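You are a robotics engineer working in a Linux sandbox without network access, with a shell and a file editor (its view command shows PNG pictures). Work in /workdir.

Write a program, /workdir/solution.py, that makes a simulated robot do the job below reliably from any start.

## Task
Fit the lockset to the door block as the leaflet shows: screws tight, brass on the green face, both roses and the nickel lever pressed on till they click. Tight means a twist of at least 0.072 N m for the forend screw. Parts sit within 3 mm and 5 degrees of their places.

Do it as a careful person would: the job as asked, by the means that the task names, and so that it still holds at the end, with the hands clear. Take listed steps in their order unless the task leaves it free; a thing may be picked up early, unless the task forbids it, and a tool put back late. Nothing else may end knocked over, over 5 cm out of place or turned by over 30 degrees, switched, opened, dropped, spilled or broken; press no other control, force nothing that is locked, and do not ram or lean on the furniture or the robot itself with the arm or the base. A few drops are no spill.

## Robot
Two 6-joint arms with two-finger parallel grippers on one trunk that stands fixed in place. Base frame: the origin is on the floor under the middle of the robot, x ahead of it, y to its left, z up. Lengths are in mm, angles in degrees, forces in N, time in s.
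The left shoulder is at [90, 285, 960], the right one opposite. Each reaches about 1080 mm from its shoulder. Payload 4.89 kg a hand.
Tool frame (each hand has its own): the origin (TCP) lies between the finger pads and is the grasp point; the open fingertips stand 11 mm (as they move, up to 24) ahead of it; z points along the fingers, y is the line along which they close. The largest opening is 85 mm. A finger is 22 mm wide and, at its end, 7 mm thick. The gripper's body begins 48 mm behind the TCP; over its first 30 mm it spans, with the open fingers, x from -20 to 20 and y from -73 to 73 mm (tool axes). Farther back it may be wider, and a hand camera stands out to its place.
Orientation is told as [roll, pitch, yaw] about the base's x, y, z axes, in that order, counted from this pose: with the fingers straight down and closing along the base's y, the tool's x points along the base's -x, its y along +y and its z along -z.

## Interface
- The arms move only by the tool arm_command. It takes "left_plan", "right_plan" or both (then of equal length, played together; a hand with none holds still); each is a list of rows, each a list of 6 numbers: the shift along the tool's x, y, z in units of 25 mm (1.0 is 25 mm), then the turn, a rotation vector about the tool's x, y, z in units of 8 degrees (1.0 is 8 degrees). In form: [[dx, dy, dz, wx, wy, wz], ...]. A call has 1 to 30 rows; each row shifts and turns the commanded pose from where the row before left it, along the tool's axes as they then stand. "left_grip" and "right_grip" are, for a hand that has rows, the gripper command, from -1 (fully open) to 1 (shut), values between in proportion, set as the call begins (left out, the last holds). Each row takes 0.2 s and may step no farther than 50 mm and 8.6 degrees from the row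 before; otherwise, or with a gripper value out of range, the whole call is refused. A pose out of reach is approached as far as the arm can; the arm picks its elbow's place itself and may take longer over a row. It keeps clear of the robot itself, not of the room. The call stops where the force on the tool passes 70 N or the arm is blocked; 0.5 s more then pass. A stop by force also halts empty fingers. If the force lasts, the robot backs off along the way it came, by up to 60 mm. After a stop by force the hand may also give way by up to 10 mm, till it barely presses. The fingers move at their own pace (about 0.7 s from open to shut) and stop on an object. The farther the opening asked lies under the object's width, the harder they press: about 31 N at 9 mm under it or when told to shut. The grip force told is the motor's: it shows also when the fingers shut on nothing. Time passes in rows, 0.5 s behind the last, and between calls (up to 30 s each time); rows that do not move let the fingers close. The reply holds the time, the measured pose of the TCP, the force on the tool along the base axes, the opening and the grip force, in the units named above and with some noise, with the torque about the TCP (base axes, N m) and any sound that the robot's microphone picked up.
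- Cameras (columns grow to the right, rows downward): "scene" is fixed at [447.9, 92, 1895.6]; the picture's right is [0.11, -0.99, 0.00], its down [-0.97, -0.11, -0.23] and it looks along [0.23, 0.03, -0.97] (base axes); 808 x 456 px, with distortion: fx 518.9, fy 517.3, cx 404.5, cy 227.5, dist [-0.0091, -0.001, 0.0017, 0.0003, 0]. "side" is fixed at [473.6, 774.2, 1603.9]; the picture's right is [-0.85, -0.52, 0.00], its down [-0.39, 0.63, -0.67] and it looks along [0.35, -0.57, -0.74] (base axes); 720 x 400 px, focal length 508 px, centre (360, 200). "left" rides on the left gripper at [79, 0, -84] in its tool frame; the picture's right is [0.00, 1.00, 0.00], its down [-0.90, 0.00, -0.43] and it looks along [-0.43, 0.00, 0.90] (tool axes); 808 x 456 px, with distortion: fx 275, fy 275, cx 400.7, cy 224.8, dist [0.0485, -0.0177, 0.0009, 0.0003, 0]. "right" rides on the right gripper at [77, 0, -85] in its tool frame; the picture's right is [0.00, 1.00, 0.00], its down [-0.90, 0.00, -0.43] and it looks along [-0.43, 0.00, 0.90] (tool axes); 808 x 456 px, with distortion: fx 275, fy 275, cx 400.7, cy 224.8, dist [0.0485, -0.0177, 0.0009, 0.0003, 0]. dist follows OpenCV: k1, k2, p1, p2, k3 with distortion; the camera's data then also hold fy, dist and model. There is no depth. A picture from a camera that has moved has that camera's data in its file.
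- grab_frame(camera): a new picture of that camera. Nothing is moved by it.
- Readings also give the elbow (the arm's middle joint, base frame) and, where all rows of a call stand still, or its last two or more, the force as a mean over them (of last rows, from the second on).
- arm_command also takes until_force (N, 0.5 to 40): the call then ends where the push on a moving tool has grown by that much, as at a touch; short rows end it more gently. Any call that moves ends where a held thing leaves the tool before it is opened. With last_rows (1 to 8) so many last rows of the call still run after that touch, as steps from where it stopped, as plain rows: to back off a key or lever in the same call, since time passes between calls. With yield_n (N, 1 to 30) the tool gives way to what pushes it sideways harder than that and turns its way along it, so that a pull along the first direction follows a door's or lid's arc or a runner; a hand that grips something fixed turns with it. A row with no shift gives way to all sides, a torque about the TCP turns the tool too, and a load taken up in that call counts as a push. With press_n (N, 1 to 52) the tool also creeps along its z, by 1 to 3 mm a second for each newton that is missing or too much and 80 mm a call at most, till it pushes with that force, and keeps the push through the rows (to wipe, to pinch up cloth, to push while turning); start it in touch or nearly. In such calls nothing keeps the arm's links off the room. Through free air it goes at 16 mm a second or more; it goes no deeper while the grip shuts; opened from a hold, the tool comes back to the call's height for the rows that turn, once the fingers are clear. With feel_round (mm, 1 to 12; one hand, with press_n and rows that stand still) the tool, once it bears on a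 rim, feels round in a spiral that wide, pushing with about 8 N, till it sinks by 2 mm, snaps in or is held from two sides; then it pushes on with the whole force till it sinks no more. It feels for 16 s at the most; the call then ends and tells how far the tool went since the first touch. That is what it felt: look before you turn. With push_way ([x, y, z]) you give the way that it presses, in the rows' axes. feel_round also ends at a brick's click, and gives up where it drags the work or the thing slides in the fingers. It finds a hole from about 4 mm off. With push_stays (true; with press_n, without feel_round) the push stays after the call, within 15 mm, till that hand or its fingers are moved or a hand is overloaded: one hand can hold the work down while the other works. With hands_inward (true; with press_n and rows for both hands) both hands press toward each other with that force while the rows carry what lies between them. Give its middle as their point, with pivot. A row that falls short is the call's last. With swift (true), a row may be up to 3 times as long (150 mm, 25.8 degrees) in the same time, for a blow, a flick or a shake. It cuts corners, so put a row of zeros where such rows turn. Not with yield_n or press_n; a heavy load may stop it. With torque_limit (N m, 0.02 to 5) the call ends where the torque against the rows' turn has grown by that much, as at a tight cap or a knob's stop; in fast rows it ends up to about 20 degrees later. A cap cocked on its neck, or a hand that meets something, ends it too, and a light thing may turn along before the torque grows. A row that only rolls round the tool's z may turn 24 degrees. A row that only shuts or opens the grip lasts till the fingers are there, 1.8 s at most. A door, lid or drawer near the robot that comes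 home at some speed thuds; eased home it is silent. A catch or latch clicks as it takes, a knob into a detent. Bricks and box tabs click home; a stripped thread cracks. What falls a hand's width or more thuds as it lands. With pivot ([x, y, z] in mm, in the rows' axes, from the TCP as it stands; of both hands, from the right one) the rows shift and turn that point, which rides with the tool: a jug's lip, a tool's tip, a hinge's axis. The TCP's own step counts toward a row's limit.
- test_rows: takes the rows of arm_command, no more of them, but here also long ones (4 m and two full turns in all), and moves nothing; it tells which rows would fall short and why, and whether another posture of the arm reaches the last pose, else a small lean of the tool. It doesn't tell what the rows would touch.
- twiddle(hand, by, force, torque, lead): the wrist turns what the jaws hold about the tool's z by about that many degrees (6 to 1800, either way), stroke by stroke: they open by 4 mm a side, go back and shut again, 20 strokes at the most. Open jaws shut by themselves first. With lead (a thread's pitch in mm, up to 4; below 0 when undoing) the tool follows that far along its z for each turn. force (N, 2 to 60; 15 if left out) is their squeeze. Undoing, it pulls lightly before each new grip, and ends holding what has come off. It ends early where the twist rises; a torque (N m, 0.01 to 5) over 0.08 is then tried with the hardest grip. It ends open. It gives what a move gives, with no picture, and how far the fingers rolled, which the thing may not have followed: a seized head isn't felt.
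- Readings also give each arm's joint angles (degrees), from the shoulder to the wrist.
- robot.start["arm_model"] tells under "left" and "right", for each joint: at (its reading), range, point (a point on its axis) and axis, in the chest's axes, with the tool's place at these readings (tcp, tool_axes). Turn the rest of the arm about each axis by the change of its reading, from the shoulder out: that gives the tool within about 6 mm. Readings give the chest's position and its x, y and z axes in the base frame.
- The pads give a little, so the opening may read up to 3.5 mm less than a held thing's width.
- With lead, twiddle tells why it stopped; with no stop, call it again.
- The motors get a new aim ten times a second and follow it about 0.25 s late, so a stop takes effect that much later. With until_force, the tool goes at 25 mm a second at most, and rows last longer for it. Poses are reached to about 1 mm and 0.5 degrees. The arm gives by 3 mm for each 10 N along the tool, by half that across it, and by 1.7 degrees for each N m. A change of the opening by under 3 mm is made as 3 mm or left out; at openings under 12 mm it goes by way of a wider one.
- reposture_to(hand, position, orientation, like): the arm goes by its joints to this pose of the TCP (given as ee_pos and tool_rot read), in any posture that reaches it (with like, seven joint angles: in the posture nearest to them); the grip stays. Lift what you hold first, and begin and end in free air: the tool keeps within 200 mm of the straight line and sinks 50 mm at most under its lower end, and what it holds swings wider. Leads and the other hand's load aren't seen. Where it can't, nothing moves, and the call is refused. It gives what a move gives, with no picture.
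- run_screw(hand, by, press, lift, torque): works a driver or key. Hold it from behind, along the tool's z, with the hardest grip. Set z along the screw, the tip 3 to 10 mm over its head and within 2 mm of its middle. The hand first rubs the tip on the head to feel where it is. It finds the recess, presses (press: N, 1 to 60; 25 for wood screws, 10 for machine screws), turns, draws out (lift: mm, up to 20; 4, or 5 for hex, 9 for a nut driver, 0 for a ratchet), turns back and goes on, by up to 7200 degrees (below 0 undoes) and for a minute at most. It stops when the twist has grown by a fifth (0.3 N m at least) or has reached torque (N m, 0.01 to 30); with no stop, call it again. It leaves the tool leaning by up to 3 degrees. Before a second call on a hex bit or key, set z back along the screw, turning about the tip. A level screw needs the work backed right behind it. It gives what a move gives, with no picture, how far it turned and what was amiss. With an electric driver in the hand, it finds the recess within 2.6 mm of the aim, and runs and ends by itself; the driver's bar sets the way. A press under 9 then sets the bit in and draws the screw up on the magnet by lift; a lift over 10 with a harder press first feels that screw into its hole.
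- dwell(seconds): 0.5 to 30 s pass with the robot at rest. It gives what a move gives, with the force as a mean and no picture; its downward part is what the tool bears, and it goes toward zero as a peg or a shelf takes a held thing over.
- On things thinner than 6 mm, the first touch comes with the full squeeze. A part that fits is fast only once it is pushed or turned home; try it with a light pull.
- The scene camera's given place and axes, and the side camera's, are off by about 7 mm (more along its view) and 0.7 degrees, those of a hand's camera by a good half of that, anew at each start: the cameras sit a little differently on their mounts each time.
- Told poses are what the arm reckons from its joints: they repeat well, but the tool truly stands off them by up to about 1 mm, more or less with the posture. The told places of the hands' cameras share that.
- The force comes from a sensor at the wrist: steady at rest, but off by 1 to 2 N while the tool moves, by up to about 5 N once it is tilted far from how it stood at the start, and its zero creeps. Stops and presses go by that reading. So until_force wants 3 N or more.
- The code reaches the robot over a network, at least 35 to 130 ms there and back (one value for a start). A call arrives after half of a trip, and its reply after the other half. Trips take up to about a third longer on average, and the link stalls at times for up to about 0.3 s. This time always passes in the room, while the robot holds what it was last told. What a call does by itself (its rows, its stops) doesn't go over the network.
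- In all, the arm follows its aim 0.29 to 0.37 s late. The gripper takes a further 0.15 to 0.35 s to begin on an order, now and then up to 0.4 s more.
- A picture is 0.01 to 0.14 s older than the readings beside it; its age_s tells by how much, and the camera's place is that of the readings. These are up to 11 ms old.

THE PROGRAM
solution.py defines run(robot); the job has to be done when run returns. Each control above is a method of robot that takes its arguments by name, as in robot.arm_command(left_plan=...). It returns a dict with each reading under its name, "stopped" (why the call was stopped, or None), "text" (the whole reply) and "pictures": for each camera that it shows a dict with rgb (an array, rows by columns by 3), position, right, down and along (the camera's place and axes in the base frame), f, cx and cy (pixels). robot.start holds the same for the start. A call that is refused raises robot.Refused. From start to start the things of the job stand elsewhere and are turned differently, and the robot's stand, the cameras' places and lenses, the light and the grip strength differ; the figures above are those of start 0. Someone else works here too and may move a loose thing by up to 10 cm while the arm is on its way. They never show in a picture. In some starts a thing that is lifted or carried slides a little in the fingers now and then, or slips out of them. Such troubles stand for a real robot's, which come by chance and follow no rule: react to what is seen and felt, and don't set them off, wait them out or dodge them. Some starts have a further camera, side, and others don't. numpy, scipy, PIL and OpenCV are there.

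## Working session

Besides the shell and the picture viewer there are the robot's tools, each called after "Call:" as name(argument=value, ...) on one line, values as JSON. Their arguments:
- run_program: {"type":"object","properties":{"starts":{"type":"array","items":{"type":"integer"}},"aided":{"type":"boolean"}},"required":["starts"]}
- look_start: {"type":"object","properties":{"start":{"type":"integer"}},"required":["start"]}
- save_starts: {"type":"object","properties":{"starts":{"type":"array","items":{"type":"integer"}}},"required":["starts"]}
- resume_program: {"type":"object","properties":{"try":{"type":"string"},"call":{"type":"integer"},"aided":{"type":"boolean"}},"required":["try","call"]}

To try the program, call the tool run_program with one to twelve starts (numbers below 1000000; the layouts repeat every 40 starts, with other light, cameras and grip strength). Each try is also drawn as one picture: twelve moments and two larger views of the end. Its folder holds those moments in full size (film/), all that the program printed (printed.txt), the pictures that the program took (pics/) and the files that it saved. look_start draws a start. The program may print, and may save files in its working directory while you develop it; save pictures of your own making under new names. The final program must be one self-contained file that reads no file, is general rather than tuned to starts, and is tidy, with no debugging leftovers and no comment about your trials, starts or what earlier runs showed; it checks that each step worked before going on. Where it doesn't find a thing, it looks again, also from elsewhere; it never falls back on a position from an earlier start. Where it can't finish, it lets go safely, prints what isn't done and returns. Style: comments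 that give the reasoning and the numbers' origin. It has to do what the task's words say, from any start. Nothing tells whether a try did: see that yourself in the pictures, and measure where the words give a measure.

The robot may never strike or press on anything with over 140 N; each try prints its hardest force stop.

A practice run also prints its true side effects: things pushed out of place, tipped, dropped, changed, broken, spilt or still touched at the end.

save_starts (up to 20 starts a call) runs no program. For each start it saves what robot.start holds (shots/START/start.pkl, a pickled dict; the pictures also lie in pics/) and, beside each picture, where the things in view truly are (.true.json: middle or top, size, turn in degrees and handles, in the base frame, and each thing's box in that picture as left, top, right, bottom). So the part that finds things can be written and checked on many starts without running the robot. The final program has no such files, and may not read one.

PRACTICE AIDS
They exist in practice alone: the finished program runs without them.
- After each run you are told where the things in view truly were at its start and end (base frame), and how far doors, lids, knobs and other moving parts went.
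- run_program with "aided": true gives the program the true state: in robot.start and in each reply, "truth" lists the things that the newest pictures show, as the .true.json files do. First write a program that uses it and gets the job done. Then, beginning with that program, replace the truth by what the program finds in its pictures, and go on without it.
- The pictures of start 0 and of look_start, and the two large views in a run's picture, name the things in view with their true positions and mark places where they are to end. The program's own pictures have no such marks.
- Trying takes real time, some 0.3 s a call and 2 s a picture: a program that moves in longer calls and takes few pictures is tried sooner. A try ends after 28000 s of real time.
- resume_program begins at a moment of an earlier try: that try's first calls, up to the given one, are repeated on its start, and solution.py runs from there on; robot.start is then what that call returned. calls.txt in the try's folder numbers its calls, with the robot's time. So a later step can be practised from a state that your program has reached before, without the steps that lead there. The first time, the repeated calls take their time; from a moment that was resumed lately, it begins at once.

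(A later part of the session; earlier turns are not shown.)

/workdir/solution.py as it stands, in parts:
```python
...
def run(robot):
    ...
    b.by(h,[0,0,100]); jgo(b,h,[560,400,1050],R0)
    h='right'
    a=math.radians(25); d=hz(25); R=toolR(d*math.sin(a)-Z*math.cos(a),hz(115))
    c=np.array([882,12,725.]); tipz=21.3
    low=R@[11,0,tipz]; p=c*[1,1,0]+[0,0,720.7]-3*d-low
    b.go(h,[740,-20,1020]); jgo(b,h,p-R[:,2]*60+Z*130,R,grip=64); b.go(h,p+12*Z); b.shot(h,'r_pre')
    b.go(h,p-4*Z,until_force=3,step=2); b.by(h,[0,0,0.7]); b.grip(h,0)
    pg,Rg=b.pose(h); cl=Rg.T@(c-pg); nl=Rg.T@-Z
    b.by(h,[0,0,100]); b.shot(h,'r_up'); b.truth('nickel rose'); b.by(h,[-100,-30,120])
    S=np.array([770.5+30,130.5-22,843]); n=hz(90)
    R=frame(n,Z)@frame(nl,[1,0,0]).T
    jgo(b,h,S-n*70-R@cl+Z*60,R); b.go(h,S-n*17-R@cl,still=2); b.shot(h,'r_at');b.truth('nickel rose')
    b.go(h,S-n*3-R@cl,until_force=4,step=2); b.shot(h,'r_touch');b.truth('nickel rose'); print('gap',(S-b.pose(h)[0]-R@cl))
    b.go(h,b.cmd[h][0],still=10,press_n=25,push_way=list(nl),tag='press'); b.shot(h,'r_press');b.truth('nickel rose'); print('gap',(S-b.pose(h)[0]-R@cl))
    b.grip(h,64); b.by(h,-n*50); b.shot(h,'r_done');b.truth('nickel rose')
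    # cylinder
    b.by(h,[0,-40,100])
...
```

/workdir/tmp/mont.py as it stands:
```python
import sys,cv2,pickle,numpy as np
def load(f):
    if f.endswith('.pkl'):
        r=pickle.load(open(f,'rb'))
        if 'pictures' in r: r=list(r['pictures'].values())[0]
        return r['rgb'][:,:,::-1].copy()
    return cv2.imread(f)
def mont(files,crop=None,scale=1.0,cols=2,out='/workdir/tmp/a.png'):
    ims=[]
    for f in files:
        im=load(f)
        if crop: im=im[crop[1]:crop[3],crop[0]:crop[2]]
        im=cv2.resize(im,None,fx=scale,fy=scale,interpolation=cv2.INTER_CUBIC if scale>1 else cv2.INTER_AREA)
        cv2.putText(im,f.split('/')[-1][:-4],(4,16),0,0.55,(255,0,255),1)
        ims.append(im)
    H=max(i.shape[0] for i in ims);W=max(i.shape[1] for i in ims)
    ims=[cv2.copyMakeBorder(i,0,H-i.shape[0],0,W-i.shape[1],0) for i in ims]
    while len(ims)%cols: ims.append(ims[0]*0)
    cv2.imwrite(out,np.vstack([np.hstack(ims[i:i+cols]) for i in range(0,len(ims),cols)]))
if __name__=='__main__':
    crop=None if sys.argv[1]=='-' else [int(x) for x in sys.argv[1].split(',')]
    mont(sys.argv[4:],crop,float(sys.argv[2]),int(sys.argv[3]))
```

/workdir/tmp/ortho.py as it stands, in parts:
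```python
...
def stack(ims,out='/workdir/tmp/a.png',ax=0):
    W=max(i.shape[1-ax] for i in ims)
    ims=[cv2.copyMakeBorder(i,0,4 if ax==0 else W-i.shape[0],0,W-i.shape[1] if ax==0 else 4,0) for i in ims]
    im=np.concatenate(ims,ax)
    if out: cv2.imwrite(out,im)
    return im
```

View /workdir/start0/pics/000_scene.png

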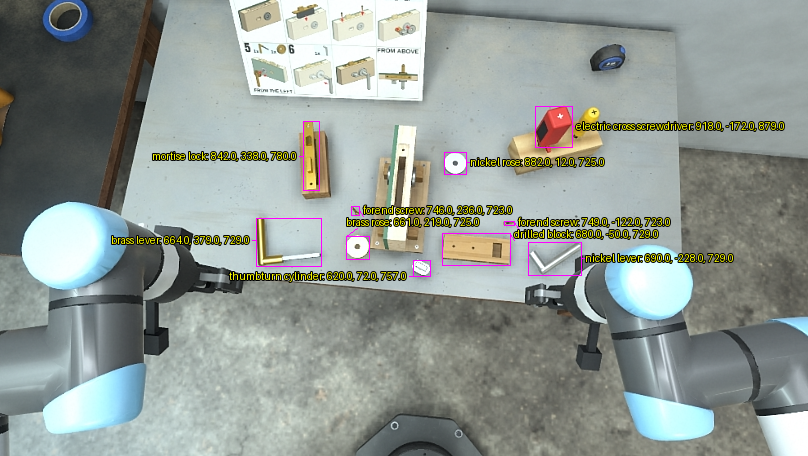

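```bash
mkdir -p /workdir/src && cd /workdir/src && cat > p0_math.py <<'EOF'
import itertools
import math

import cv2
import numpy as np
from scipy.ndimage import maximum_filter
from scipy.spatial.distance import cdist
from scipy.spatial.transform import Rotation

HANDS = ("left", "right")
OTHER = {"left": "right", "right": "left"}
X, Y, Z = np.eye(3)


class Trouble(Exception):
    """A step did not work out; the caller may try it another way."""


# ---------------------------------------------------------------------------
# Poses are 4 x 4 matrices, in millimetres and degrees.
# ---------------------------------------------------------------------------

def unit(v):
    v = np.asarray(v, float)
    return v / np.maximum(np.linalg.norm(v, axis=-1, keepdims=True), 1e-9)


def shift(*v):
    pose = np.eye(4)
    pose[:3, 3] = v[0] if len(v) == 1 else v
    return pose


def turn(axis, degrees):
    pose = np.eye(4)
    pose[:3, :3] = Rotation.from_rotvec(unit(axis) * degrees, degrees=True).as_matrix()
    return pose


def frame(origin, z, x):
    """The pose at origin with this z axis, and its x axis as near to x as can be."""
    z = unit(z)
    y = unit(np.cross(z, x))
    pose = shift(origin)
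    pose[:3, :3] = np.array([np.cross(y, z), y, z]).T
    return pose


def inv(pose):
    return np.linalg.inv(pose)


def carry(pose, points):
    """Points given in a pose's own axes, in the axes that the pose is given in."""
    return np.asarray(points, float) @ np.swapaxes(pose[..., :3, :3], -1, -2) + (
        pose[..., None, :3, 3] if pose.ndim > 2 else pose[:3, 3])


def pose_of(step):
    """Six numbers (a shift, then a rotation vector) as a pose."""
    pose = shift(step[:3])
    pose[:3, :3] = Rotation.from_rotvec(step[3:], degrees=True).as_matrix()
    return pose


def step_of(pose):
    return np.r_[pose[:3, 3], Rotation.from_matrix(pose[:3, :3]).as_rotvec(degrees=True)]


def apart(a, b):
    """The distance and the angle between two poses."""
    step = step_of(inv(a) @ b)
    return np.linalg.norm(step[:3]), np.linalg.norm(step[3:])


def line(a, b, count):
    """count poses on the straight way from a (left out) to b."""
    step = step_of(inv(a) @ b)
    return np.array([a @ pose_of(step * k / count) for k in range(1, count + 1)])


class Solid:
    """A prism whose section is a rounded rectangle: a box, a round bar or an oval bar."""

    def __init__(self, pose, size, corner=0.0):
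        self.pose, self.size, self.corner = pose, np.asarray(size, float), corner

    def at(self, pose):
        return Solid(pose @ self.pose, self.size, self.corner)

    def balls(self):
        """Balls (x, y, z, radius) that about fill the prism."""
        radius = max(self.size.min() / 2, 4.0)
        free = np.maximum(self.size / 2 - radius, 0)
        grid = np.array(list(itertools.product(
            *[np.linspace(-f, f, 1 + math.ceil(f / max(radius * 0.8, 6))) for f in free])))
        if self.corner > radius:
            core = self.size[:2] / 2 - self.corner
            nearest = np.clip(grid[:, :2], -core, core)
            out = grid[:, :2] - nearest
            reach = np.minimum(np.linalg.norm(out, axis=1, keepdims=True), self.corner - radius)
            grid[:, :2] = nearest + unit(out) * reach
        return np.c_[carry(self.pose, grid), np.full(len(grid), radius)]


def box(x, y, z, corner=0.0):
    """The prism between these limits, with its upright edges rounded."""
    limits = np.array([x, y, z], float)
    return Solid(shift(limits.mean(1)), limits[:, 1] - limits[:, 0], corner)


def bar(a, b, diameter):
    a, b = np.asarray(a, float), np.asarray(b, float)
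    side = X if abs(unit(b - a)[0]) < 0.9 else Y
    return Solid(frame((a + b) / 2, b - a, side),
                 (diameter, diameter, np.linalg.norm(b - a)), diameter / 2)


class Solids:
    """Several solids, laid out so that many points can be tested at once."""

    def __init__(self, solids):
        back = np.array([inv(s.pose) for s in solids], np.float32)
        self.axes = [np.ascontiguousarray(back[:, k, :3].T) for k in range(3)]
        self.origin = [back[:, k, 3] for k in range(3)]
        self.corner = np.array([s.corner for s in solids], np.float32)
        self.half = np.array([s.size / 2 for s in solids], np.float32).T

    def distance(self, points):
        """The signed distance from each point to the nearest solid."""
        points = points.astype(np.float32)
        x, y, z = (np.abs(points @ self.axes[k] + self.origin[k]) - self.half[k] for k in range(3))
        x, y = x + self.corner, y + self.corner
        flat = (np.sqrt(np.maximum(x, 0) ** 2 + np.maximum(y, 0) ** 2)
                + np.minimum(np.maximum(x, y), 0) - self.corner)
        return (np.sqrt(np.maximum(flat, 0) ** 2 + np.maximum(z, 0) ** 2)
                + np.minimum(np.maximum(flat, z), 0)).min(-1)

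EOF
cat > p1_arm.py <<'EOF'

# ---------------------------------------------------------------------------
# The arms.  The lengths and ranges are those of robot.start["arm_model"]; the
# left arm is the mirror image of the right one.
# ---------------------------------------------------------------------------

ARM_BASE = np.array([60.0, -420.0, 960.0])
UPPER_ARM, FOREARM, WRIST_OUT, WRIST_ON, TOOL_LENGTH = 425.0, 392.0, 134.0, 100.0, 242.0
# The shoulder's ranges are cut to the space before the robot, and the fifth
# joint's so that the wrist keeps to one posture, well off its singularities.
JOINT_RANGE = np.array([[-75, 100], [-60, 112], [10, 160], [-63, 270], [12, 164], [-172, 172]], float)
TOOL_AT_ZERO = np.array([[-1.0, 0, 0], [0, 0, 1], [0, 1, 0]])
MIRROR = np.diag([1.0, -1, 1, 1])
TOOL_DOWN = np.diag([-1.0, 1, -1])


def spin(axis, radians):
    """Rotation matrices about one of the base's axes, for an array of angles."""
    i, j = (axis + 1) % 3, (axis + 2) % 3
    out = np.zeros(np.shape(radians) + (3, 3))
    out[..., axis, axis] = 1
    out[..., i, i] = out[..., j, j] = np.cos(radians)
    out[..., j, i] = np.sin(radians)
    out[..., i, j] = -np.sin(radians)
    return out


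def forward(hand, joints):
    """For rows of joint angles: the arm's seven corner points, and the tool's pose."""
    q = np.radians(np.atleast_2d(joints))
    axes = spin(2, q[:, 0])
    across = axes[:, :, 1]
    axes = axes @ spin(1, q[:, 1])
    elbow = ARM_BASE + UPPER_ARM * axes[:, :, 2]
    axes = axes @ spin(1, q[:, 2])
    wrist = elbow + FOREARM * axes[:, :, 2]
    axes = axes @ spin(1, -q[:, 3])
    last = wrist + WRIST_OUT * across + WRIST_ON * axes[:, :, 0]
    axes = axes @ spin(0, -q[:, 4])
    tool = np.tile(np.eye(4), (len(q), 1, 1))
    tool[:, :3, 3] = last + TOOL_LENGTH * axes[:, :, 1]
    tool[:, :3, :3] = axes @ spin(1, q[:, 5]) @ TOOL_AT_ZERO
    points = np.stack([ARM_BASE + 138 * across, elbow + 138 * across, elbow + 7 * across,
                       wrist + 7 * across, wrist + WRIST_OUT * across, last, tool[:, :3, 3]], 1)
    if hand == "left":
        return points * [1, -1, 1], MIRROR @ tool @ MIRROR
    return points, tool


def joints_for(hand, tool):
    """The joint angles for one or many tool poses; NaN where the arm is too short."""
    if hand == "left":
        tool = MIRROR @ tool @ MIRROR
    last = tool[..., :3, 3] - TOOL_LENGTH * tool[..., :3, 2] - ARM_BASE
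    with np.errstate(invalid="ignore"):
        radial = np.sqrt(last[..., 0] ** 2 + last[..., 1] ** 2 - WRIST_OUT ** 2)
        q1 = np.arctan2(last[..., 1], last[..., 0]) - np.arctan2(WRIST_OUT, radial)
        m = spin(2, -q1) @ tool[..., :3, :3] @ TOOL_AT_ZERO.T
        q5 = np.arccos(np.clip(m[..., 1, 1], -1, 1))
        pitch = np.arctan2(-m[..., 0, 1], -m[..., 2, 1])
        q6 = np.arctan2(-m[..., 1, 0], m[..., 1, 2])
        out, up = radial - WRIST_ON * np.cos(pitch), last[..., 2] + WRIST_ON * np.sin(pitch)
        q3 = np.arccos((out ** 2 + up ** 2 - UPPER_ARM ** 2 - FOREARM ** 2) / (2 * UPPER_ARM * FOREARM))
        q2 = np.arctan2(out, up) - np.arctan2(FOREARM * np.sin(q3), UPPER_ARM + FOREARM * np.cos(q3))
    joints = np.degrees(np.stack([q1, q2, q3, q2 + q3 - pitch, q5, q6], -1))
    joints[..., 3] = (joints[..., 3] + 76) % 360 - 76
    return joints


def leeway(joints):
    """Degrees left to the nearest end of a joint's range; negative out of reach."""
    room = np.minimum(joints - JOINT_RANGE[:, 0], JOINT_RANGE[:, 1] - joints).min(-1)
    return np.nan_to_num(room, nan=-99.0)


def link_balls():
    """Balls along the links, as weights of the corner points, and their radii."""
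    weights, radii = [], []
    for a, b, first, last, count, radius in (
            (0, 1, 0.15, 1.0, 7, 56), (2, 1, 0.15, 1.08, 3, 60), (2, 3, 0.12, 0.9, 8, 42),
            (3, 4, -0.15, 1.0, 5, 43), (4, 5, 0.4, 1.1, 3, 43), (5, 6, -0.08, 0.2, 3, 43)):
        for share in np.linspace(first, last, count):
            weights.append(np.eye(7)[a] * (1 - share) + np.eye(7)[b] * share)
            radii.append(radius)
    return np.array(weights), np.array(radii, float)


LINK_WEIGHTS, LINK_RADII = link_balls()
LONG_LINKS = 18  # so many of these balls make up the upper arm, the elbow and the forearm


def fingertip(opening):
    """How far the fingertips stand ahead of the TCP: they swing on links 57 mm long."""
    return 24.1 - 57 + math.sqrt(57 ** 2 - (opening / 2 - 6) ** 2)


def hand_balls(opening):
    """The gripper with its camera as balls (x, y, z, radius), in the tool's axes.

    Each radius includes the berth that this piece is to be given: next to none
    at the fingertips, more farther back, where an error of angle counts.
    """
    tip, half = fingertip(opening), opening / 2
    finger = [(x, half + 3.5, tip - 3.5, 3.5) for x in (-7.5, 0, 7.5)]
    finger += [(x, half + 6.5, tip - back, 7) for x in (-4.5, 4.5) for back in (12, 22, 32)]
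    finger += [(x, half + out, tip - 45, 11) for x in (-5, 5) for out in (10, 22)]
    outer = 52 + 0.14 * opening
    finger += [(0, (half + 22 + outer) / 2, (tip - 113) / 2, 19), (0, outer - 4, -74, 22)]
    balls = [(x, side * y, z, r) for x, y, z, r in finger for side in (-1, 1)]
    balls += [(0, y, -68, 24) for y in (-22, 0, 22)] + [(0, y, -98, 38) for y in (-20, 20)]
    balls += [(0, 0, -130, 47), (0, 0, -162, 48), (-40, 0, -104, 30), (55, 0, -108, 22), (88, 0, -98, 29)]
    return np.array(balls, float)


def hand_solids(opening):
    """What of the gripper can stand in a camera's line of sight."""
    tip, half = fingertip(opening), opening / 2
    solids = [box((-22, 22), (-66, 66), (-100, -46)), bar((0, 0, -260), (0, 0, -95), 80)]
    for side in (0, 180):
        solids += [s.at(turn(Z, side)) for s in (
            box((-11.5, 11.5), (half - 0.3, half + 8), (tip - 38, tip + 0.5)),
            box((-11.5, 11.5), (half + 6, half + 14), (tip - 38, tip - 5)),
            box((-16, 16), (half, half + 36), (-50, tip - 36)))]
    return solids

EOF
cd /workdir && cat > tmp/t1.py <<'EOF'
exec(open('src/p0_math.py').read()); exec(open('src/p1_arm.py').read())
import pickle,time
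s=pickle.load(open('shots/0/start.pkl','rb')); print(s.keys())
for h in HANDS:
    T=shift(s[h+'_ee_pos']); T[:3,:3]=Rotation.from_euler('xyz',s[h+'_tool_rot'],degrees=True).as_matrix()@TOOL_DOWN
    q=joints_for(h,T); print(q.round(1),s[h+'_joint angles'],np.abs(forward(h,q)[1][0]-T).max())
q=np.random.uniform(*JOINT_RANGE.T,(10000,6)); t=time.time(); T=forward('left',q)[1]; q2=joints_for('left',T); print(time.time()-t,np.mean(np.abs(q2-q).max(1)<1e-3))
print(len(hand_balls(30)),len(LINK_RADII), len(bar((0,0,0),(0,0,10),52).balls()),len(box((0,108),(0,13),(0,75)).balls()))
EOF
python tmp/t1.py; cat runs/015_start0/calls.txt | tail -32 | cut -c1-150; ls runs/015_start0 runs/015_start0/pics | head -50
```

```text
dict_keys(['stopped', 'text', 'time', 'left_ee_pos', 'left_tool_rot', 'left_contact_force', 'left_ft_torque', 'left_opening', 'left_grip_force', 'left_joint angles', 'left_elbow', 'right_ee_pos', 'right_tool_rot', 'right_contact_force', 'right_ft_torque', 'right_opening', 'right_grip_force', 'right_joint angles', 'right_elbow', 'chest position', 'chest axes', 'pictures', 'arm_model'])
[-12.6  -8.1  93.5  85.4  90.  -12.6] [-12.6, -8.0, 0.0, 93.4, 85.4, 90.0, -12.6] 2.2737367544323206e-13
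[15.   5.9 92.6 98.6 90.  15. ] [15.0, 5.9, 0.0, 92.6, 98.6, 90.0, 15.0] 2.2737367544323206e-13
0.016231775283813477 0.8605
40 29 25 63
105 306.3 s arm_command
106 306.4 s grab_frame
107 309.0 s arm_command
108 309.9 s arm_command
109 311.7 s arm_command
110 313.0 s arm_command
111 313.1 s grab_frame
112 314.6 s arm_command
113 319.1 s arm_command
114 320.6 s arm_command
115 320.8 s grab_frame
116 322.5 s arm_command
117 322.6 s grab_frame
118 325.5 s arm_command
119 325.6 s grab_frame
120 327.4 s arm_command
121 328.5 s arm_command
122 328.6 s grab_frame
123 330.0 s arm_command
124 335.3 s arm_command
125 336.4 s arm_command
126 337.6 s arm_command
127 338.9 s arm_command
128 339.1 s grab_frame
129 340.2 s arm_command
130 340.3 s grab_frame
131 341.6 s arm_command
132 345.6 s arm_command
133 346.6 s arm_command
134 346.7 s grab_frame
135 349.4 s arm_command
136 349.5 s grab_frame
runs/015_start0:
c_at.pkl
c_grip.pkl
c_touch.pkl
c_up.pkl
calls.txt
film
film.png
pics
printed.txt
r_at.pkl
r_done.pkl
r_pre.pkl
r_press.pkl
r_touch.pkl
r_up.pkl
solution.py

runs/015_start0/pics:
089_right.json
089_right.png
133_right.json
133_right.png
138_right.json
138_right.png
143_right.json
143_right.png
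145_right.json
145_right.png
147_right.json
147_right.png
150_right.json
150_right.png
157_right.json
157_right.png
159_right.json
159_right.png
163_right.json
163_right.png
165_right.json
165_right.png
```

```bash
cd /workdir && python tmp/mont.py - 0.95 2 runs/008_start0/{cy0,cy1,cy2,nl3}.pkl runs/015_start0/{r_at,c_at}.pkl
```

```text
(no output)
```

View /workdir/tmp/a.png

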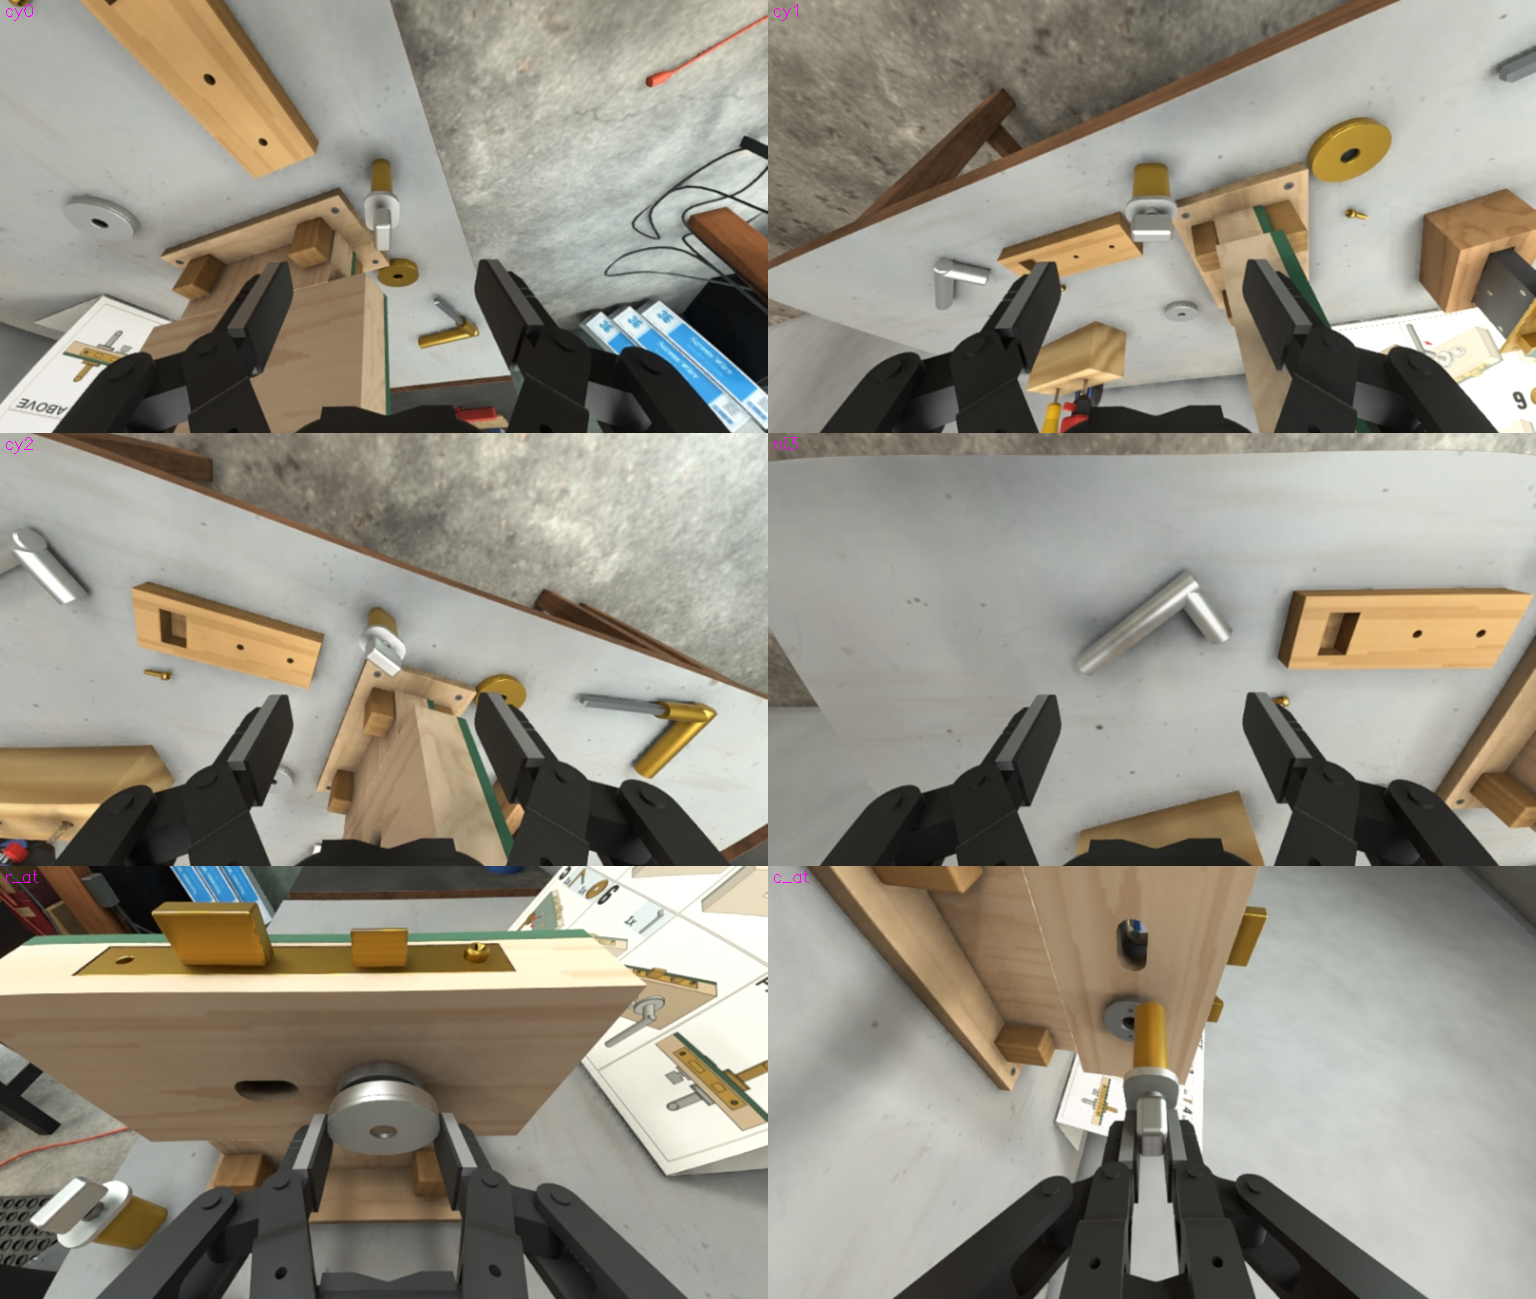

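```bash
cd /workdir/src && sed -i 's/^from scipy.spatial.distance import cdist/from scipy.sparse.csgraph import dijkstra\nfrom scipy.spatial.distance import cdist/' p0_math.py && cat > p2_parts.py <<'EOF'

# ---------------------------------------------------------------------------
# The things.  Sizes were measured in close pictures from the hand cameras.
# The door's axes: origin in the middle of its upper edge, x along that edge
# from the cylinder's hole toward the spindle's, y out of the green face, z up.
# Every part's axes are laid so that it goes home along its own -z.
# ---------------------------------------------------------------------------

TABLE = 720.0
DOOR_HEIGHT = 180.0
FACE = 22.0                    # half the door's thickness
SPINDLE = np.array([30.0, 0.0, -57.0])
OVAL = np.array([-27.5, 0.0, -57.0])
SCREW_HOLES = (68.0, -68.0)
PLATE, ROSE = 7.0, 10.0        # heights of a rose's base plate and of the rose

DOOR = [box((-120, 120), (-FACE, FACE), (-110, 0)), box((-85, 85), (-FACE, FACE), (-168, -110)),
        box((-100, 100), (-50, 50), (-180, -168)),
        box((56, 84), (-46, 46), (-168, -130)), box((-84, -56), (-46, 46), (-168, -130)),
        bar(SPINDLE - (FACE + PLATE) * Y, SPINDLE + (FACE + PLATE) * Y, 43)]
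LOCK = [box((-80, 80), (-11, 11), (-3, 0)), box((-54, 54), (-6.5, 6.5), (-78.5, -3)),
        box((-44, -12), (-5, 5), (0, 18)), box((20, 40), (-5, 5), (0, 11))]
SCREW = [bar((0, 0, -4), (0, 0, 0), 8.8), bar((0, 0, -24), (0, 0, -4), 4.2)]
ROSE_SHAPE = [bar((0, 0, 0), (0, 0, ROSE), 52)]
CYLINDER = [box((-15, 15), (-8.75, 8.75), (-46, 0), 8.75), box((-19, 19), (-12.7, 12.7), (0, 3), 12.7),
            box((-13, 13), (-5, 5), (10, 28))]
LEVER = [bar((-9.5, 0, 46), (100.5, 0, 46), 19), bar((0, 0, 0), (0, 0, 46), 18)]
SPINDLE_BAR = box((-4, 4), (-4, 4), (-86.5, 0))


class Grasp:
    """A way to hold a part: the tool's pose in the part's axes."""

    def __init__(self, point, closing, approach, tilt, depth, width, fits=True, spare=12):
        """The pads meet the part at point, and reach depth past it along approach.

        Tilted about the closing line, they do so with one corner, and the point
        lies as far inside the pad's end as inside its side.  fits tells whether
        the part can be put home in this grasp.
        """
        sine, cosine = abs(math.sin(math.radians(tilt))), math.cos(math.radians(tilt))
        inside = min(depth / (sine + cosine), 11) if tilt else 11
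        ahead = (depth - inside * sine) / cosine
        self.pose = (frame(point, approach, np.cross(closing, approach)) @ turn(Y, tilt)
                     @ shift(np.sign(tilt) * (11 - inside), 0, ahead - fingertip(width)))
        self.width, self.opening, self.fits, self.tilt = width, min(width + spare, 85), fits, tilt

EOF
cat > p4_motion.py <<'EOF'

# ---------------------------------------------------------------------------
# Moving without touching anything.
# ---------------------------------------------------------------------------

# The trunk and the beam that bears the arms, and the table as an endless slab.
FIXED = [bar((0, 0, 0), (0, 0, 1050), 400), box((-150, 180), (-500, 500), (700, 900)),
         box((250, 3000), (-3000, 3000), (0, TABLE))]
JOINT_COST = np.array([1.6, 1.6, 1.2, 0.8, 0.8, 0.5])  # about how far a degree moves things


def arm_balls(hand, joints, tool_balls):
    """Centres (for each row of joints) and radii of the balls of an arm and its hand."""
    points, tool = forward(hand, joints)
    return (np.concatenate([LINK_WEIGHTS @ points, carry(tool, tool_balls[:, :3])], 1),
            np.r_[LINK_RADII + 8, tool_balls[:, 3]])


class Space:
    """What one arm, with these balls riding on its tool, has to keep clear of."""

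    def __init__(self, hand, tool_balls, solids, other=None):
        self.hand, self.tool_balls, self.solids, self.other = hand, tool_balls, Solids(solids), other

    def clearance(self, joints):
        """The narrowest gap for each row of joint angles; negative where it touches."""
        centres, radii = arm_balls(self.hand, joints, self.tool_balls)
        first = 7  # the upper arm stays far from everything but the other arm
        gap = (self.solids.distance(centres[:, first:]) - radii[first:]).min(1)
        riding = len(LINK_RADII)
        own = np.linalg.norm(centres[:, riding:, None] - centres[:, None, 2:LONG_LINKS:2], axis=-1)
        gap = np.minimum(gap, (own - radii[riding:, None] - radii[2:LONG_LINKS:2]).min((1, 2)) + 10)
        if self.other is not None:
            between = cdist(centres.reshape(-1, 3), self.other[:, :3]) - self.other[:, 3]
            gap = np.minimum(gap, (between.min(1).reshape(len(centres), -1) - radii).min(1))
        return gap

    def route(self, start, goal, berth=18.0):
        """Joint angles to pass through from start to goal, or None.

        The shortest way through a cloud of postures is sought, and its legs are
        only tested when they come up.  The berth narrows toward the two ends as
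        far as these themselves are hemmed in.
        """
        ends = np.array([start, goal])
        end_gap, end_tool = self.clearance(ends), forward(self.hand, ends)[1]

        def free(joints):
            away = cdist(forward(self.hand, joints)[1][:, :3, 3], end_tool[:, :3, 3])
            return self.clearance(joints) >= np.minimum(berth, (end_gap - 1.5 + 0.15 * away).min(1))

        def leg_free(a, b):
            count = math.ceil(np.abs((b - a) * JOINT_COST).max() / 2.0) + 2
            return free(np.linspace(a, b, count)).all()

        if leg_free(start, goal):
            return ends
        rng = np.random.default_rng(0)
        lifted = joints_for(self.hand, np.array([
            shift(-inward, 0, up) @ tool @ shift(0, 0, -back) for tool in end_tool
            for up, back, inward in ((0, 50, 0), (60, 0, 0), (60, 50, 20), (130, 0, 30),
                                     (130, 60, 60), (220, 40, 120), (60, 120, 100))]))
        for spread in (12, 30):
            cloud = start + rng.uniform(-0.1, 1.1, (150, 6)) * (goal - start) + rng.normal(0, spread, (150, 6))
            nodes = np.r_[lifted, cloud - [0, 10, 0, 0, 0, 0]]
            nodes = nodes[leeway(nodes) > 0]
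            nodes = np.r_[ends, nodes[free(nodes)]]
            cost = cdist(nodes * JOINT_COST, nodes * JOINT_COST) + 3
            tested = set()
            for _ in range(250):
                length, before = dijkstra(cost, indices=0, return_predecessors=True)
                if not np.isfinite(length[1]):
                    break
                path = [1]
                while path[0]:
                    path.insert(0, before[path[0]])
                for a, b in zip(path, path[1:]):
                    if (a, b) not in tested and not leg_free(nodes[a], nodes[b]):
                        cost[a, b] = cost[b, a] = 0
                        break
                    tested.add((a, b))
                else:
                    return nodes[path]
        return None


class Arms:
    """The robot's controls, in poses."""

    def __init__(self, robot):
        self.robot, self.now = robot, robot.start

    def call(self, control, **arguments):
        try:
            reply = getattr(self.robot, control)(**arguments)
        except self.robot.Refused as refusal:
            raise Trouble(f"the robot refused {control}: {refusal}") from refusal
        self.now = {**self.now, **reply}
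        return reply

    def tool(self, hand):
        pose = shift(self.now[hand + "_ee_pos"])
        pose[:3, :3] = Rotation.from_euler("xyz", self.now[hand + "_tool_rot"], degrees=True).as_matrix() @ TOOL_DOWN
        return pose

    def joints(self, hand):
        return np.delete(np.array(self.now[hand + "_joint angles"], float), 2)

    def opening(self, hand):
        return self.now[hand + "_opening"]

    def force(self, hand):
        return np.array(self.now[hand + "_contact_force"], float)

    def play(self, hand, poses, opening=None, still=1, **options):
        """Send the tool through these poses, one row each.  Returns why it stopped, or None."""
        poses = [self.tool(hand), *poses]
        rows = [(step_of(inv(a) @ b) / [25, 25, 25, 8, 8, 8]).tolist() for a, b in zip(poses, poses[1:])]
        rows += [[0.0] * 6] * still
        if opening is not None:
            options[hand + "_grip"] = float(np.clip(1 - 2 * opening / 85, -1, 1))
        for first in range(0, len(rows), 30):
            stopped = self.call("arm_command", **{hand + "_plan": rows[first:first + 30]}, **options)["stopped"]
            if stopped:
                return stopped
        return None

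    def grip(self, hand, opening):
        self.play(hand, [], opening)
        return self.opening(hand)

    def straight(self, hand, pose, step=20.0, **options):
        distance, angle = apart(self.tool(hand), pose)
        count = max(1, math.ceil(distance / step), math.ceil(angle / 6))
        return self.play(hand, line(self.tool(hand), pose, count), **options)

    def follow(self, hand, path, opening=None):
        """Go through these joint angles, in rows as long as the robot takes them."""
        poses = []
        start = joints_for(hand, self.tool(hand))
        for a, b in zip([start, *path[1:-1]], path[1:]):
            count = max(1, math.ceil(np.abs(b - a).max() / 8))
            while True:
                leg = forward(hand, np.linspace(a, b, count + 1))[1]
                steps = np.array([apart(p, q) for p, q in zip(leg, leg[1:])])
                excess = (steps / [45, 8]).max()
                if excess <= 1:
                    break
                count = math.ceil(count * excess)
            poses += list(leg[1:])
        return self.play(hand, poses, opening, still=2)

EOF
cat > e_x.py <<'EOF'
np.set_printoptions(precision=1,suppress=True,linewidth=200)
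import pickle,time
class Ex(Arms):
    def rep(s,h,tag,T=None):
        keys=('time','left_','right_','chest','left j','right j','pictures','truth')
        ex=' | '.join(l for l in s.now['text'].split('\n') if not l.startswith(keys))
        ex=ex.replace('the force on the tool changed by as much as was asked; the commanded pose now lies on the row\'s line, as far along as the tool got','TOUCH')
        print(tag,h[0],s.tool(h)[:3,3],'' if T is None else ('err',step_of(s.tool(h)@inv(T))[3:],s.tool(h)[:3,3]-T[:3,3]),'F',s.force(h),'op',s.opening(h),'t',s.now['time'],ex)
    def shot(s,cam,name):
        r=s.call('grab_frame',camera=cam); pickle.dump(r,open(name+'.pkl','wb'))
    def truth(s,*names):
        for t in s.now.get('truth',[]):
            if any(n in t['name'] for n in names): print('   TRUE',t['name'],t['centre'],t['yaw'],t['tilt'])
    def space(s,h,op,solids,held=None,other=True):
        o=OTHER[h]; c,r=arm_balls(o,s.joints(o),hand_balls(s.opening(o)))
        tb=hand_balls(op)
        if held is not None: tb=np.r_[tb,held]
        return Space(h,tb,FIXED+solids,np.c_[c[0],r] if other else None)
    def move(s,h,T,solids,op=None,held=None):
        q=joints_for(h,T); assert leeway(q)>0,q
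        t=time.time(); sp=s.space(h,op or s.opening(h),solids,held); path=sp.route(s.joints(h),q); assert path is not None,sp.clearance(np.array([s.joints(h),q]))
        s.follow(h,path,op); s.rep(h,'move%d %.1fs'%(len(path),time.time()-t),T)
    def fine(s,h,T):
        s.straight(h,T,still=2)
        for i in range(2):
            if apart(s.tool(h),T)[0]<0.25: break
            s.straight(h,T,still=2)
        s.rep(h,'fine',T)
def balls_of(solids,T): return np.concatenate([x.at(T).balls() for x in solids])
D0=shift(770.7,130.6,900)
def lever_pose(c,yaw,brass):
    hx=turn(Z,yaw)[:3,0]; oz=turn(Z,yaw+(90 if brass else -90))[:3,0]
    return frame([c[0],c[1],729.4],oz,hx)@shift(-45.5,0,15.5 if brass else -27.75)
W0={'door':[x.at(D0) for x in DOOR]+[x.at(D0) for x in LOCK],
 'blk':[box((-75,75),(-30,30),(0,44)).at(shift(842,338,720)@turn(Z,11)),box((652,708),(-125,25),(720,738)),box((870,970),(-300,-90),(720,950)),box((1000,1200),(50,600),(720,1000))],
 'cyl':[x.at(shift(620,72,766)@turn(Z,247)) for x in CYLINDER],
 'br':[x.at(shift(661,219,720)) for x in ROSE_SHAPE],'nr':[x.at(shift(882,12,720)) for x in ROSE_SHAPE],
 'bl':[x.at(lever_pose((664,379),12,1)) for x in LEVER+[SPINDLE_BAR]],'nl':[x.at(lever_pose((690,-228),-52,0)) for x in LEVER]}
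def world(*but): return [x for k,v in W0.items() if k not in but for x in v]
def best(b,h,cands,op,solids,back=40):
    T=np.array(cands); q=joints_for(h,T); q2=joints_for(h,T@shift(0,0,-back)); ok=np.nonzero((leeway(q)>3)&(leeway(q2)>3))[0]
    if not len(ok): return None,-99
    sp=b.space(h,op,solids,other=False); c=np.minimum(sp.clearance(q[ok]),sp.clearance(q2[ok]))
    sc=np.where(c>-0.5,np.minimum(leeway(q[ok]),30)+np.minimum(c,10),-99); i=sc.argmax(); return ok[i],sc[i]
EOF
cat > e_1.py <<'EOF'
def rose(b,h,key,name,P,G,tilt):
    g=Grasp((0,0,6),Y,-Z,tilt,4.5,52)
    c=[P@turn(Z,a)@g.pose for a in range(0,360,10)]; i,s=best(b,h,c,64,world(key)); T=c[i]; print('pick',i,s)
    b.move(h,T@shift(0,0,-40),world(),64); b.straight(h,shift(0,0,8)@T); b.fine(h,T); b.grip(h,0); b.rep(h,'grip')
    inh=inv(b.tool(h))@P@turn(Z,i*10); inh[1,3]=0
    b.straight(h,shift(0,0,50)@T); b.shot(h,key+'_up'); b.truth(name); print('believed',carry(b.tool(h)@inh,[0,0,5]))
    c=[G@turn(Z,a)@inv(inh) for a in range(0,360,10)]; i,s=best(b,h,c,52,world(key)); G=G@turn(Z,i*10); print('place',i,s)
    held=balls_of(ROSE_SHAPE,inh)
    b.move(h,G@shift(0,0,40)@inv(inh),world(key),held=held); b.fine(h,G@shift(0,0,11)@inv(inh)); b.shot(h,key+'_at'); b.truth(name)
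    rel=lambda: print('   rel',step_of(inv(G)@b.tool(h)@inh))
    b.straight(h,G@shift(0,0,-3)@inv(inh),step=2,until_force=4); b.rep(h,'touch'); rel(); b.shot(h,key+'_touch'); b.truth(name)
    b.play(h,[],still=10,press_n=25,feel_round=3,push_way=list(-inh[:3,2])); b.rep(h,'press'); rel(); print([k for k in b.now if not k.startswith(('left','right'))]); b.shot(h,key+'_press'); b.truth(name)
    b.grip(h,64); b.rep(h,'open'); b.straight(h,b.tool(h)@shift(0,0,-50)); b.rep(h,'back'); b.shot(h,key+'_done'); b.truth(name)
    W0[key]=[x.at(G) for x in ROSE_SHAPE]
def run(robot):
    b=Ex(robot)
    b.straight('left',shift(0,0,80)@b.tool('left')); b.move('left',frame([560,400,1050],-Z,-X),world(),85)
    rose(b,'right','nr','nickel rose',shift(882,12,720),D0@frame(SPINDLE-FACE*Y,-Y,Z),-35)
    h='right'; P=shift(620,72,766)@turn(Z,247); G=D0@frame(OVAL-FACE*Y,-Y,X)
    g=Grasp((0,0,22),X,-Z,-40,13,26)
    c=[P@turn(Z,a)@g.pose for a in (0,180)]; i,s=best(b,h,c,38,world('cyl')); T=c[i]; print('pick',i,s)
    b.move(h,T@shift(0,0,-50),world(),38); b.fine(h,T); b.grip(h,0); b.rep(h,'grip')
    inh=inv(b.tool(h))@P@turn(Z,i*180); inh[1,3]=0
    b.straight(h,shift(0,0,50)@T); b.shot(h,'c_up'); b.truth('thumb'); print('believed',carry(b.tool(h)@inh,[0,0,-9]))
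    c=[G@turn(Z,a)@inv(inh) for a in (0,180)]; i,s=best(b,h,c,26,world('cyl')); G=G@turn(Z,i*180); print('place',i,s)
    b.move(h,G@shift(0,0,80)@inv(inh),world('cyl'),held=balls_of(CYLINDER,inh)); b.fine(h,G@shift(0,0,50)@inv(inh)); b.shot(h,'c_at'); b.truth('thumb')
    rel=lambda: print('   rel',step_of(inv(G)@b.tool(h)@inh))
    b.straight(h,G@shift(0,0,-3)@inv(inh),step=3,until_force=5); b.rep(h,'touch'); rel(); b.shot(h,'c_touch'); b.truth('thumb')
    b.play(h,[],still=10,press_n=15,feel_round=3,push_way=list(-inh[:3,2])); b.rep(h,'press'); rel(); b.shot(h,'c_press'); b.truth('thumb')
EOF
cd /workdir; cat > be.sh <<'EOF'
cd /workdir/src; cat p0_math.py p1_arm.py p2_parts.py p4_motion.py e_x.py $1 > ../solution.py
EOF
sh be.sh e_1.py; python -c "
exec(open('solution.py').read())
for t in (-35,0,35):
  g=Grasp((0,0,6),Y,-Z,t,4.5,52); print(g.pose, carry(g.pose,[[11,0,fingertip(52)],[-11,0,fingertip(52)],[79,0,-84]]))
"
```

```text
[[-0.8  0.   0.6 -3.5]
 [ 0.   1.   0.   0. ]
 [-0.6  0.  -0.8 24.6]
 [ 0.   0.   0.   1. ]] [[  -0.8    0.     1.5]
 [  17.2    0.    14.1]
 [-116.4    0.    48.1]]
[[-1.  0.  0.  0.]
 [ 0.  1.  0.  0.]
 [ 0.  0. -1. 22.]
 [ 0.  0.  0.  1.]] [[-11.    0.    1.5]
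 [ 11.    0.    1.5]
 [-79.    0.  106. ]]
[[-0.8  0.  -0.6  3.5]
 [ 0.   1.   0.   0. ]
 [ 0.6  0.  -0.8 24.6]
 [ 0.   0.   0.   1. ]] [[-17.2   0.   14.1]
 [  0.8   0.    1.5]
 [-13.    0.  138.7]]
```

Call:
resume_program(try="013_start0", call=65, aided=true)

```text
start 0: the program ran to its end; ended at 336 s after 37 calls; force stops 0; side effects: lk cylinder is still touched; picture: runs/016_start0/film.png
truly, at the start (base frame, mm): mortise lock middle [842.0, 338.0, 780.0], turned -79.0 degrees; brass lever middle [664.0, 379.0, 729.0], turned 12.0 degrees; thumbturn cylinder middle [620.0, 72.0, 757.0], turned 157.0 degrees; forend screw middle [749.0, -122.0, 723.0], turned -146.0 degrees; forend screw middle [746.0, 236.0, 723.0], turned 109.0 degrees; brass rose middle [661.0, 219.0, 725.0], turned -175.0 degrees; nickel rose middle [882.0, 12.0, 725.0], turned 80.0 degrees; nickel lever middle [690.0, -228.0, 729.0], turned -52.0 degrees; drilled block middle [680.0, -50.0, 729.0], turned -90.0 degrees; electric cross screwdriver middle [918.0, -172.0, 879.0], turned -69.0 degrees
truly, at the end (base frame, mm): mortise lock middle [770.0, 130.0, 869.0], turned -90.0 degrees; brass lever middle [664.0, 379.0, 729.0], turned 12.0 degrees; thumbturn cylinder middle [743.0, 117.0, 843.0], turned 164.0 degrees; forend screw middle [838.0, 130.0, 892.0], turned 89.0 degrees; forend screw middle [746.0, 236.0, 723.0], turned 109.0 degrees; brass rose middle [661.0, 219.0, 725.0], turned -175.0 degrees; nickel rose middle [800.0, 101.0, 843.0], turned 0.0 degrees; drilled block middle [680.0, -50.0, 729.0], turned -90.0 degrees; slotted block middle [842.0, 338.0, 742.0], turned -79.0 degrees; way bar (green end pushed in: it drives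 in; red: o middle [914.0, -174.0, 828.0], slid to 5.0 (shut -5.0, open 5.0); electric cross screwdriver middle [918.0, -172.0, 879.0], turned -69.0 degrees; electric cross screwdriver shaft middle [919.0, -172.0, 775.0], turned to -0.0 degrees (shut 0.0, open 360.0); tool block middle [934.0, -211.0, 755.0], turned -69.0 degrees; cross screwdriver middle [949.0, -250.0, 821.0], turned -69.0 degrees; leaflet middle [1122.0, 318.0, 853.0], turned -87.0 degrees
truly, parts that move: way bar (green end pushed in: it drives in; red: o slides from -5 (shut) to 5 (open) mm: 5 at the start, 5 to 5 on the way, 5 at the end; electric cross screwdriver shaft turns from 0 (shut) to 360 (open) degrees: -0 at the start, -0 to -0 on the way, -0 at the end
  TRUE nickel rose [882.0, 11.0, 774.0] 81.0 0
believed [882.4  11.7 774.3]
place 21 33.192237854003906
move2 2.3s r [798.9  44.7 846.3] ('err', array([-0.3,  0.1, -0.1]), array([0. , 1. , 0.2])) F [ 2.   2.  -2.3] op 51.2 t 276.4 
fine r [798.4  72.5 846.6] ('err', array([ 0.2,  0.2, -0.1]), array([-0.5, -0.2,  0.5])) F [ 1.6  2.3 -2.5] op 51.2 t 280.5 
   TRUE nickel rose [800.0, 90.0, 842.0] 0.0 90
touch r [798.5  83.8 846. ]  F [ 1.6  0.9 -1.4] op 50.4 t 283.1 stopped in row 9 (right hand): TOUCH
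   rel [-0.1 -0.3 -0.1  0.1  0.2  0.3]
   TRUE nickel rose [800.0, 101.0, 843.0] 0.0 90
press r [798.   84.7 846.9]  F [ 1.6  0.2 -2.7] op 50.4 t 290.4 the right tool went since the first touch: [-0.7, 0.5, 0.6] | stopped in row 10 (right hand): it sank and bears again, or is held from two sides; the commanded pose is now the measured one
   rel [-0.8 -0.3 -1.   0.3 -0.7 -0.6]
['stopped', 'text', 'time', 'chest position', 'chest axes', 'taken', 'truth', 'pictures', 'arm_model', 'stopped in row 9 (right hand)', 'the right tool went since the first touch', 'stopped in row 10 (right hand)']
   TRUE nickel rose [800.0, 101.0, 843.0] 0.0 90
open r [797.9  85.6 846.9]  F [ 1.7  1.6 -1.8] op 64.5 t 291.8 
back r [783.1  44.2 871.9]  F [ 1.6  2.5 -2. ] op 64.7 t 293.4 
   TRUE nickel rose [800.0, 101.0, 843.0] 0.0 90
pick 1 40.0
move5 1.8s r [583.4  88.5 838.9] ('err', array([ 0. , -0.1,  0.2]), array([0.3, 0.8, 0.4])) F [-1.7 -2.8 -3.1] op 37.7 t 298.8 
fine r [613.5  75.  800. ] ('err', array([ 0. , -0. , -0.4]), array([ 0.8, -0.1, -0.2])) F [-1.9 -3.2 -3.3] op 37.7 t 303.0 
grip r [613.5  75.1 800.1]  F [-2.1 -3.2 -3.1] op 28.1 t 304.3 
   TRUE thumbturn cylinder [619.0, 71.0, 807.0] 158.0 0
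believed [619.1  71.8 807.3]
place 0 39.86389185755256
move4 2.5s r [743.5  -4.8 849.7] ('err', array([ 0.2, -0.2,  0.1]), array([ 0.2,  0.7, -0.5])) F [ 2.2  2.3 -1.7] op 28.1 t 311.0 
fine r [743.2  24.4 850.3] ('err', array([-0.1,  0.2,  0.2]), array([-0.1, -0.1,  0.1])) F [ 2.3  2.6 -2.9] op 28.1 t 313.8 
   TRUE thumbturn cylinder [743.0, 66.0, 842.0] 38.0 90
touch r [743.2  75.4 850.2]  F [ 2.   1.5 -0.9] op 28.1 t 318.4 stopped in row 19 (right hand): TOUCH
   rel [ 0.   0.1 -0.9  0.1 -0.1  0.3]
   TRUE thumbturn cylinder [744.0, 117.0, 842.0] -144.0 90
press r [742.4  75.8 851.8]  F [ 8.8  0.7 -4.8] op 28.1 t 335.8 the right tool went since the first touch: [-0.8, 0.3, 1.5]
   rel [-0.9  1.2 -1.2 -0.6  0.6  2.9]
   TRUE thumbturn cylinder [743.0, 117.0, 843.0] 164.0 89
```

```bash
cd /workdir && python tmp/mont.py 200,100,610,400 1.5 2 runs/016_start0/{nr_at,nr_touch,nr_press,nr_done,c_at,c_press}.pkl; python - <<'EOF'
import pickle
r=pickle.load(open('/workdir/runs/016_start0/nr_press.pkl','rb')); print(r['text']); print([t for t in r['truth'] if 'rose' in t['name']])
EOF
tail -38 runs/016_start0/calls.txt | tr '\n' ';'
```

```text
taken
[{'name': 'brass rose', 'centre': [661.0, 219.0, 725.0], 'size': [52.0, 52.0, 10.0], 'yaw': -175.0, 'tilt': 0, 'foot_top_z': [720.0, 730.0]}, {'name': 'nickel rose', 'centre': [800.0, 101.0, 843.0], 'size': [52.0, 52.0, 10.0], 'yaw': 0.0, 'tilt': 90, 'foot_top_z': [812.0, 875.0]}]
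65 255.9 s grab_frame;66 257.8 s arm_command;67 260.9 s arm_command;68 263.6 s arm_command;69 264.9 s arm_command;70 266.2 s arm_command;71 267.5 s arm_command;72 268.8 s arm_command;73 270.7 s arm_command;74 272.1 s arm_command;75 272.3 s grab_frame;76 276.4 s arm_command;77 277.9 s arm_command;78 279.2 s arm_command;79 280.5 s arm_command;80 280.6 s grab_frame;81 283.1 s arm_command;82 283.2 s grab_frame;83 290.4 s arm_command;84 290.5 s grab_frame;85 291.8 s arm_command;86 293.4 s arm_command;87 293.5 s grab_frame;88 298.8 s arm_command;89 300.4 s arm_command;90 301.7 s arm_command;91 303.0 s arm_command;92 304.3 s arm_command;93 305.8 s arm_command;94 305.9 s grab_frame;95 311.0 s arm_command;96 312.5 s arm_command;97 313.8 s arm_command;98 313.9 s grab_frame;99 318.4 s arm_command;100 318.5 s grab_frame;101 335.8 s arm_command;102 335.9 s grab_frame;
```

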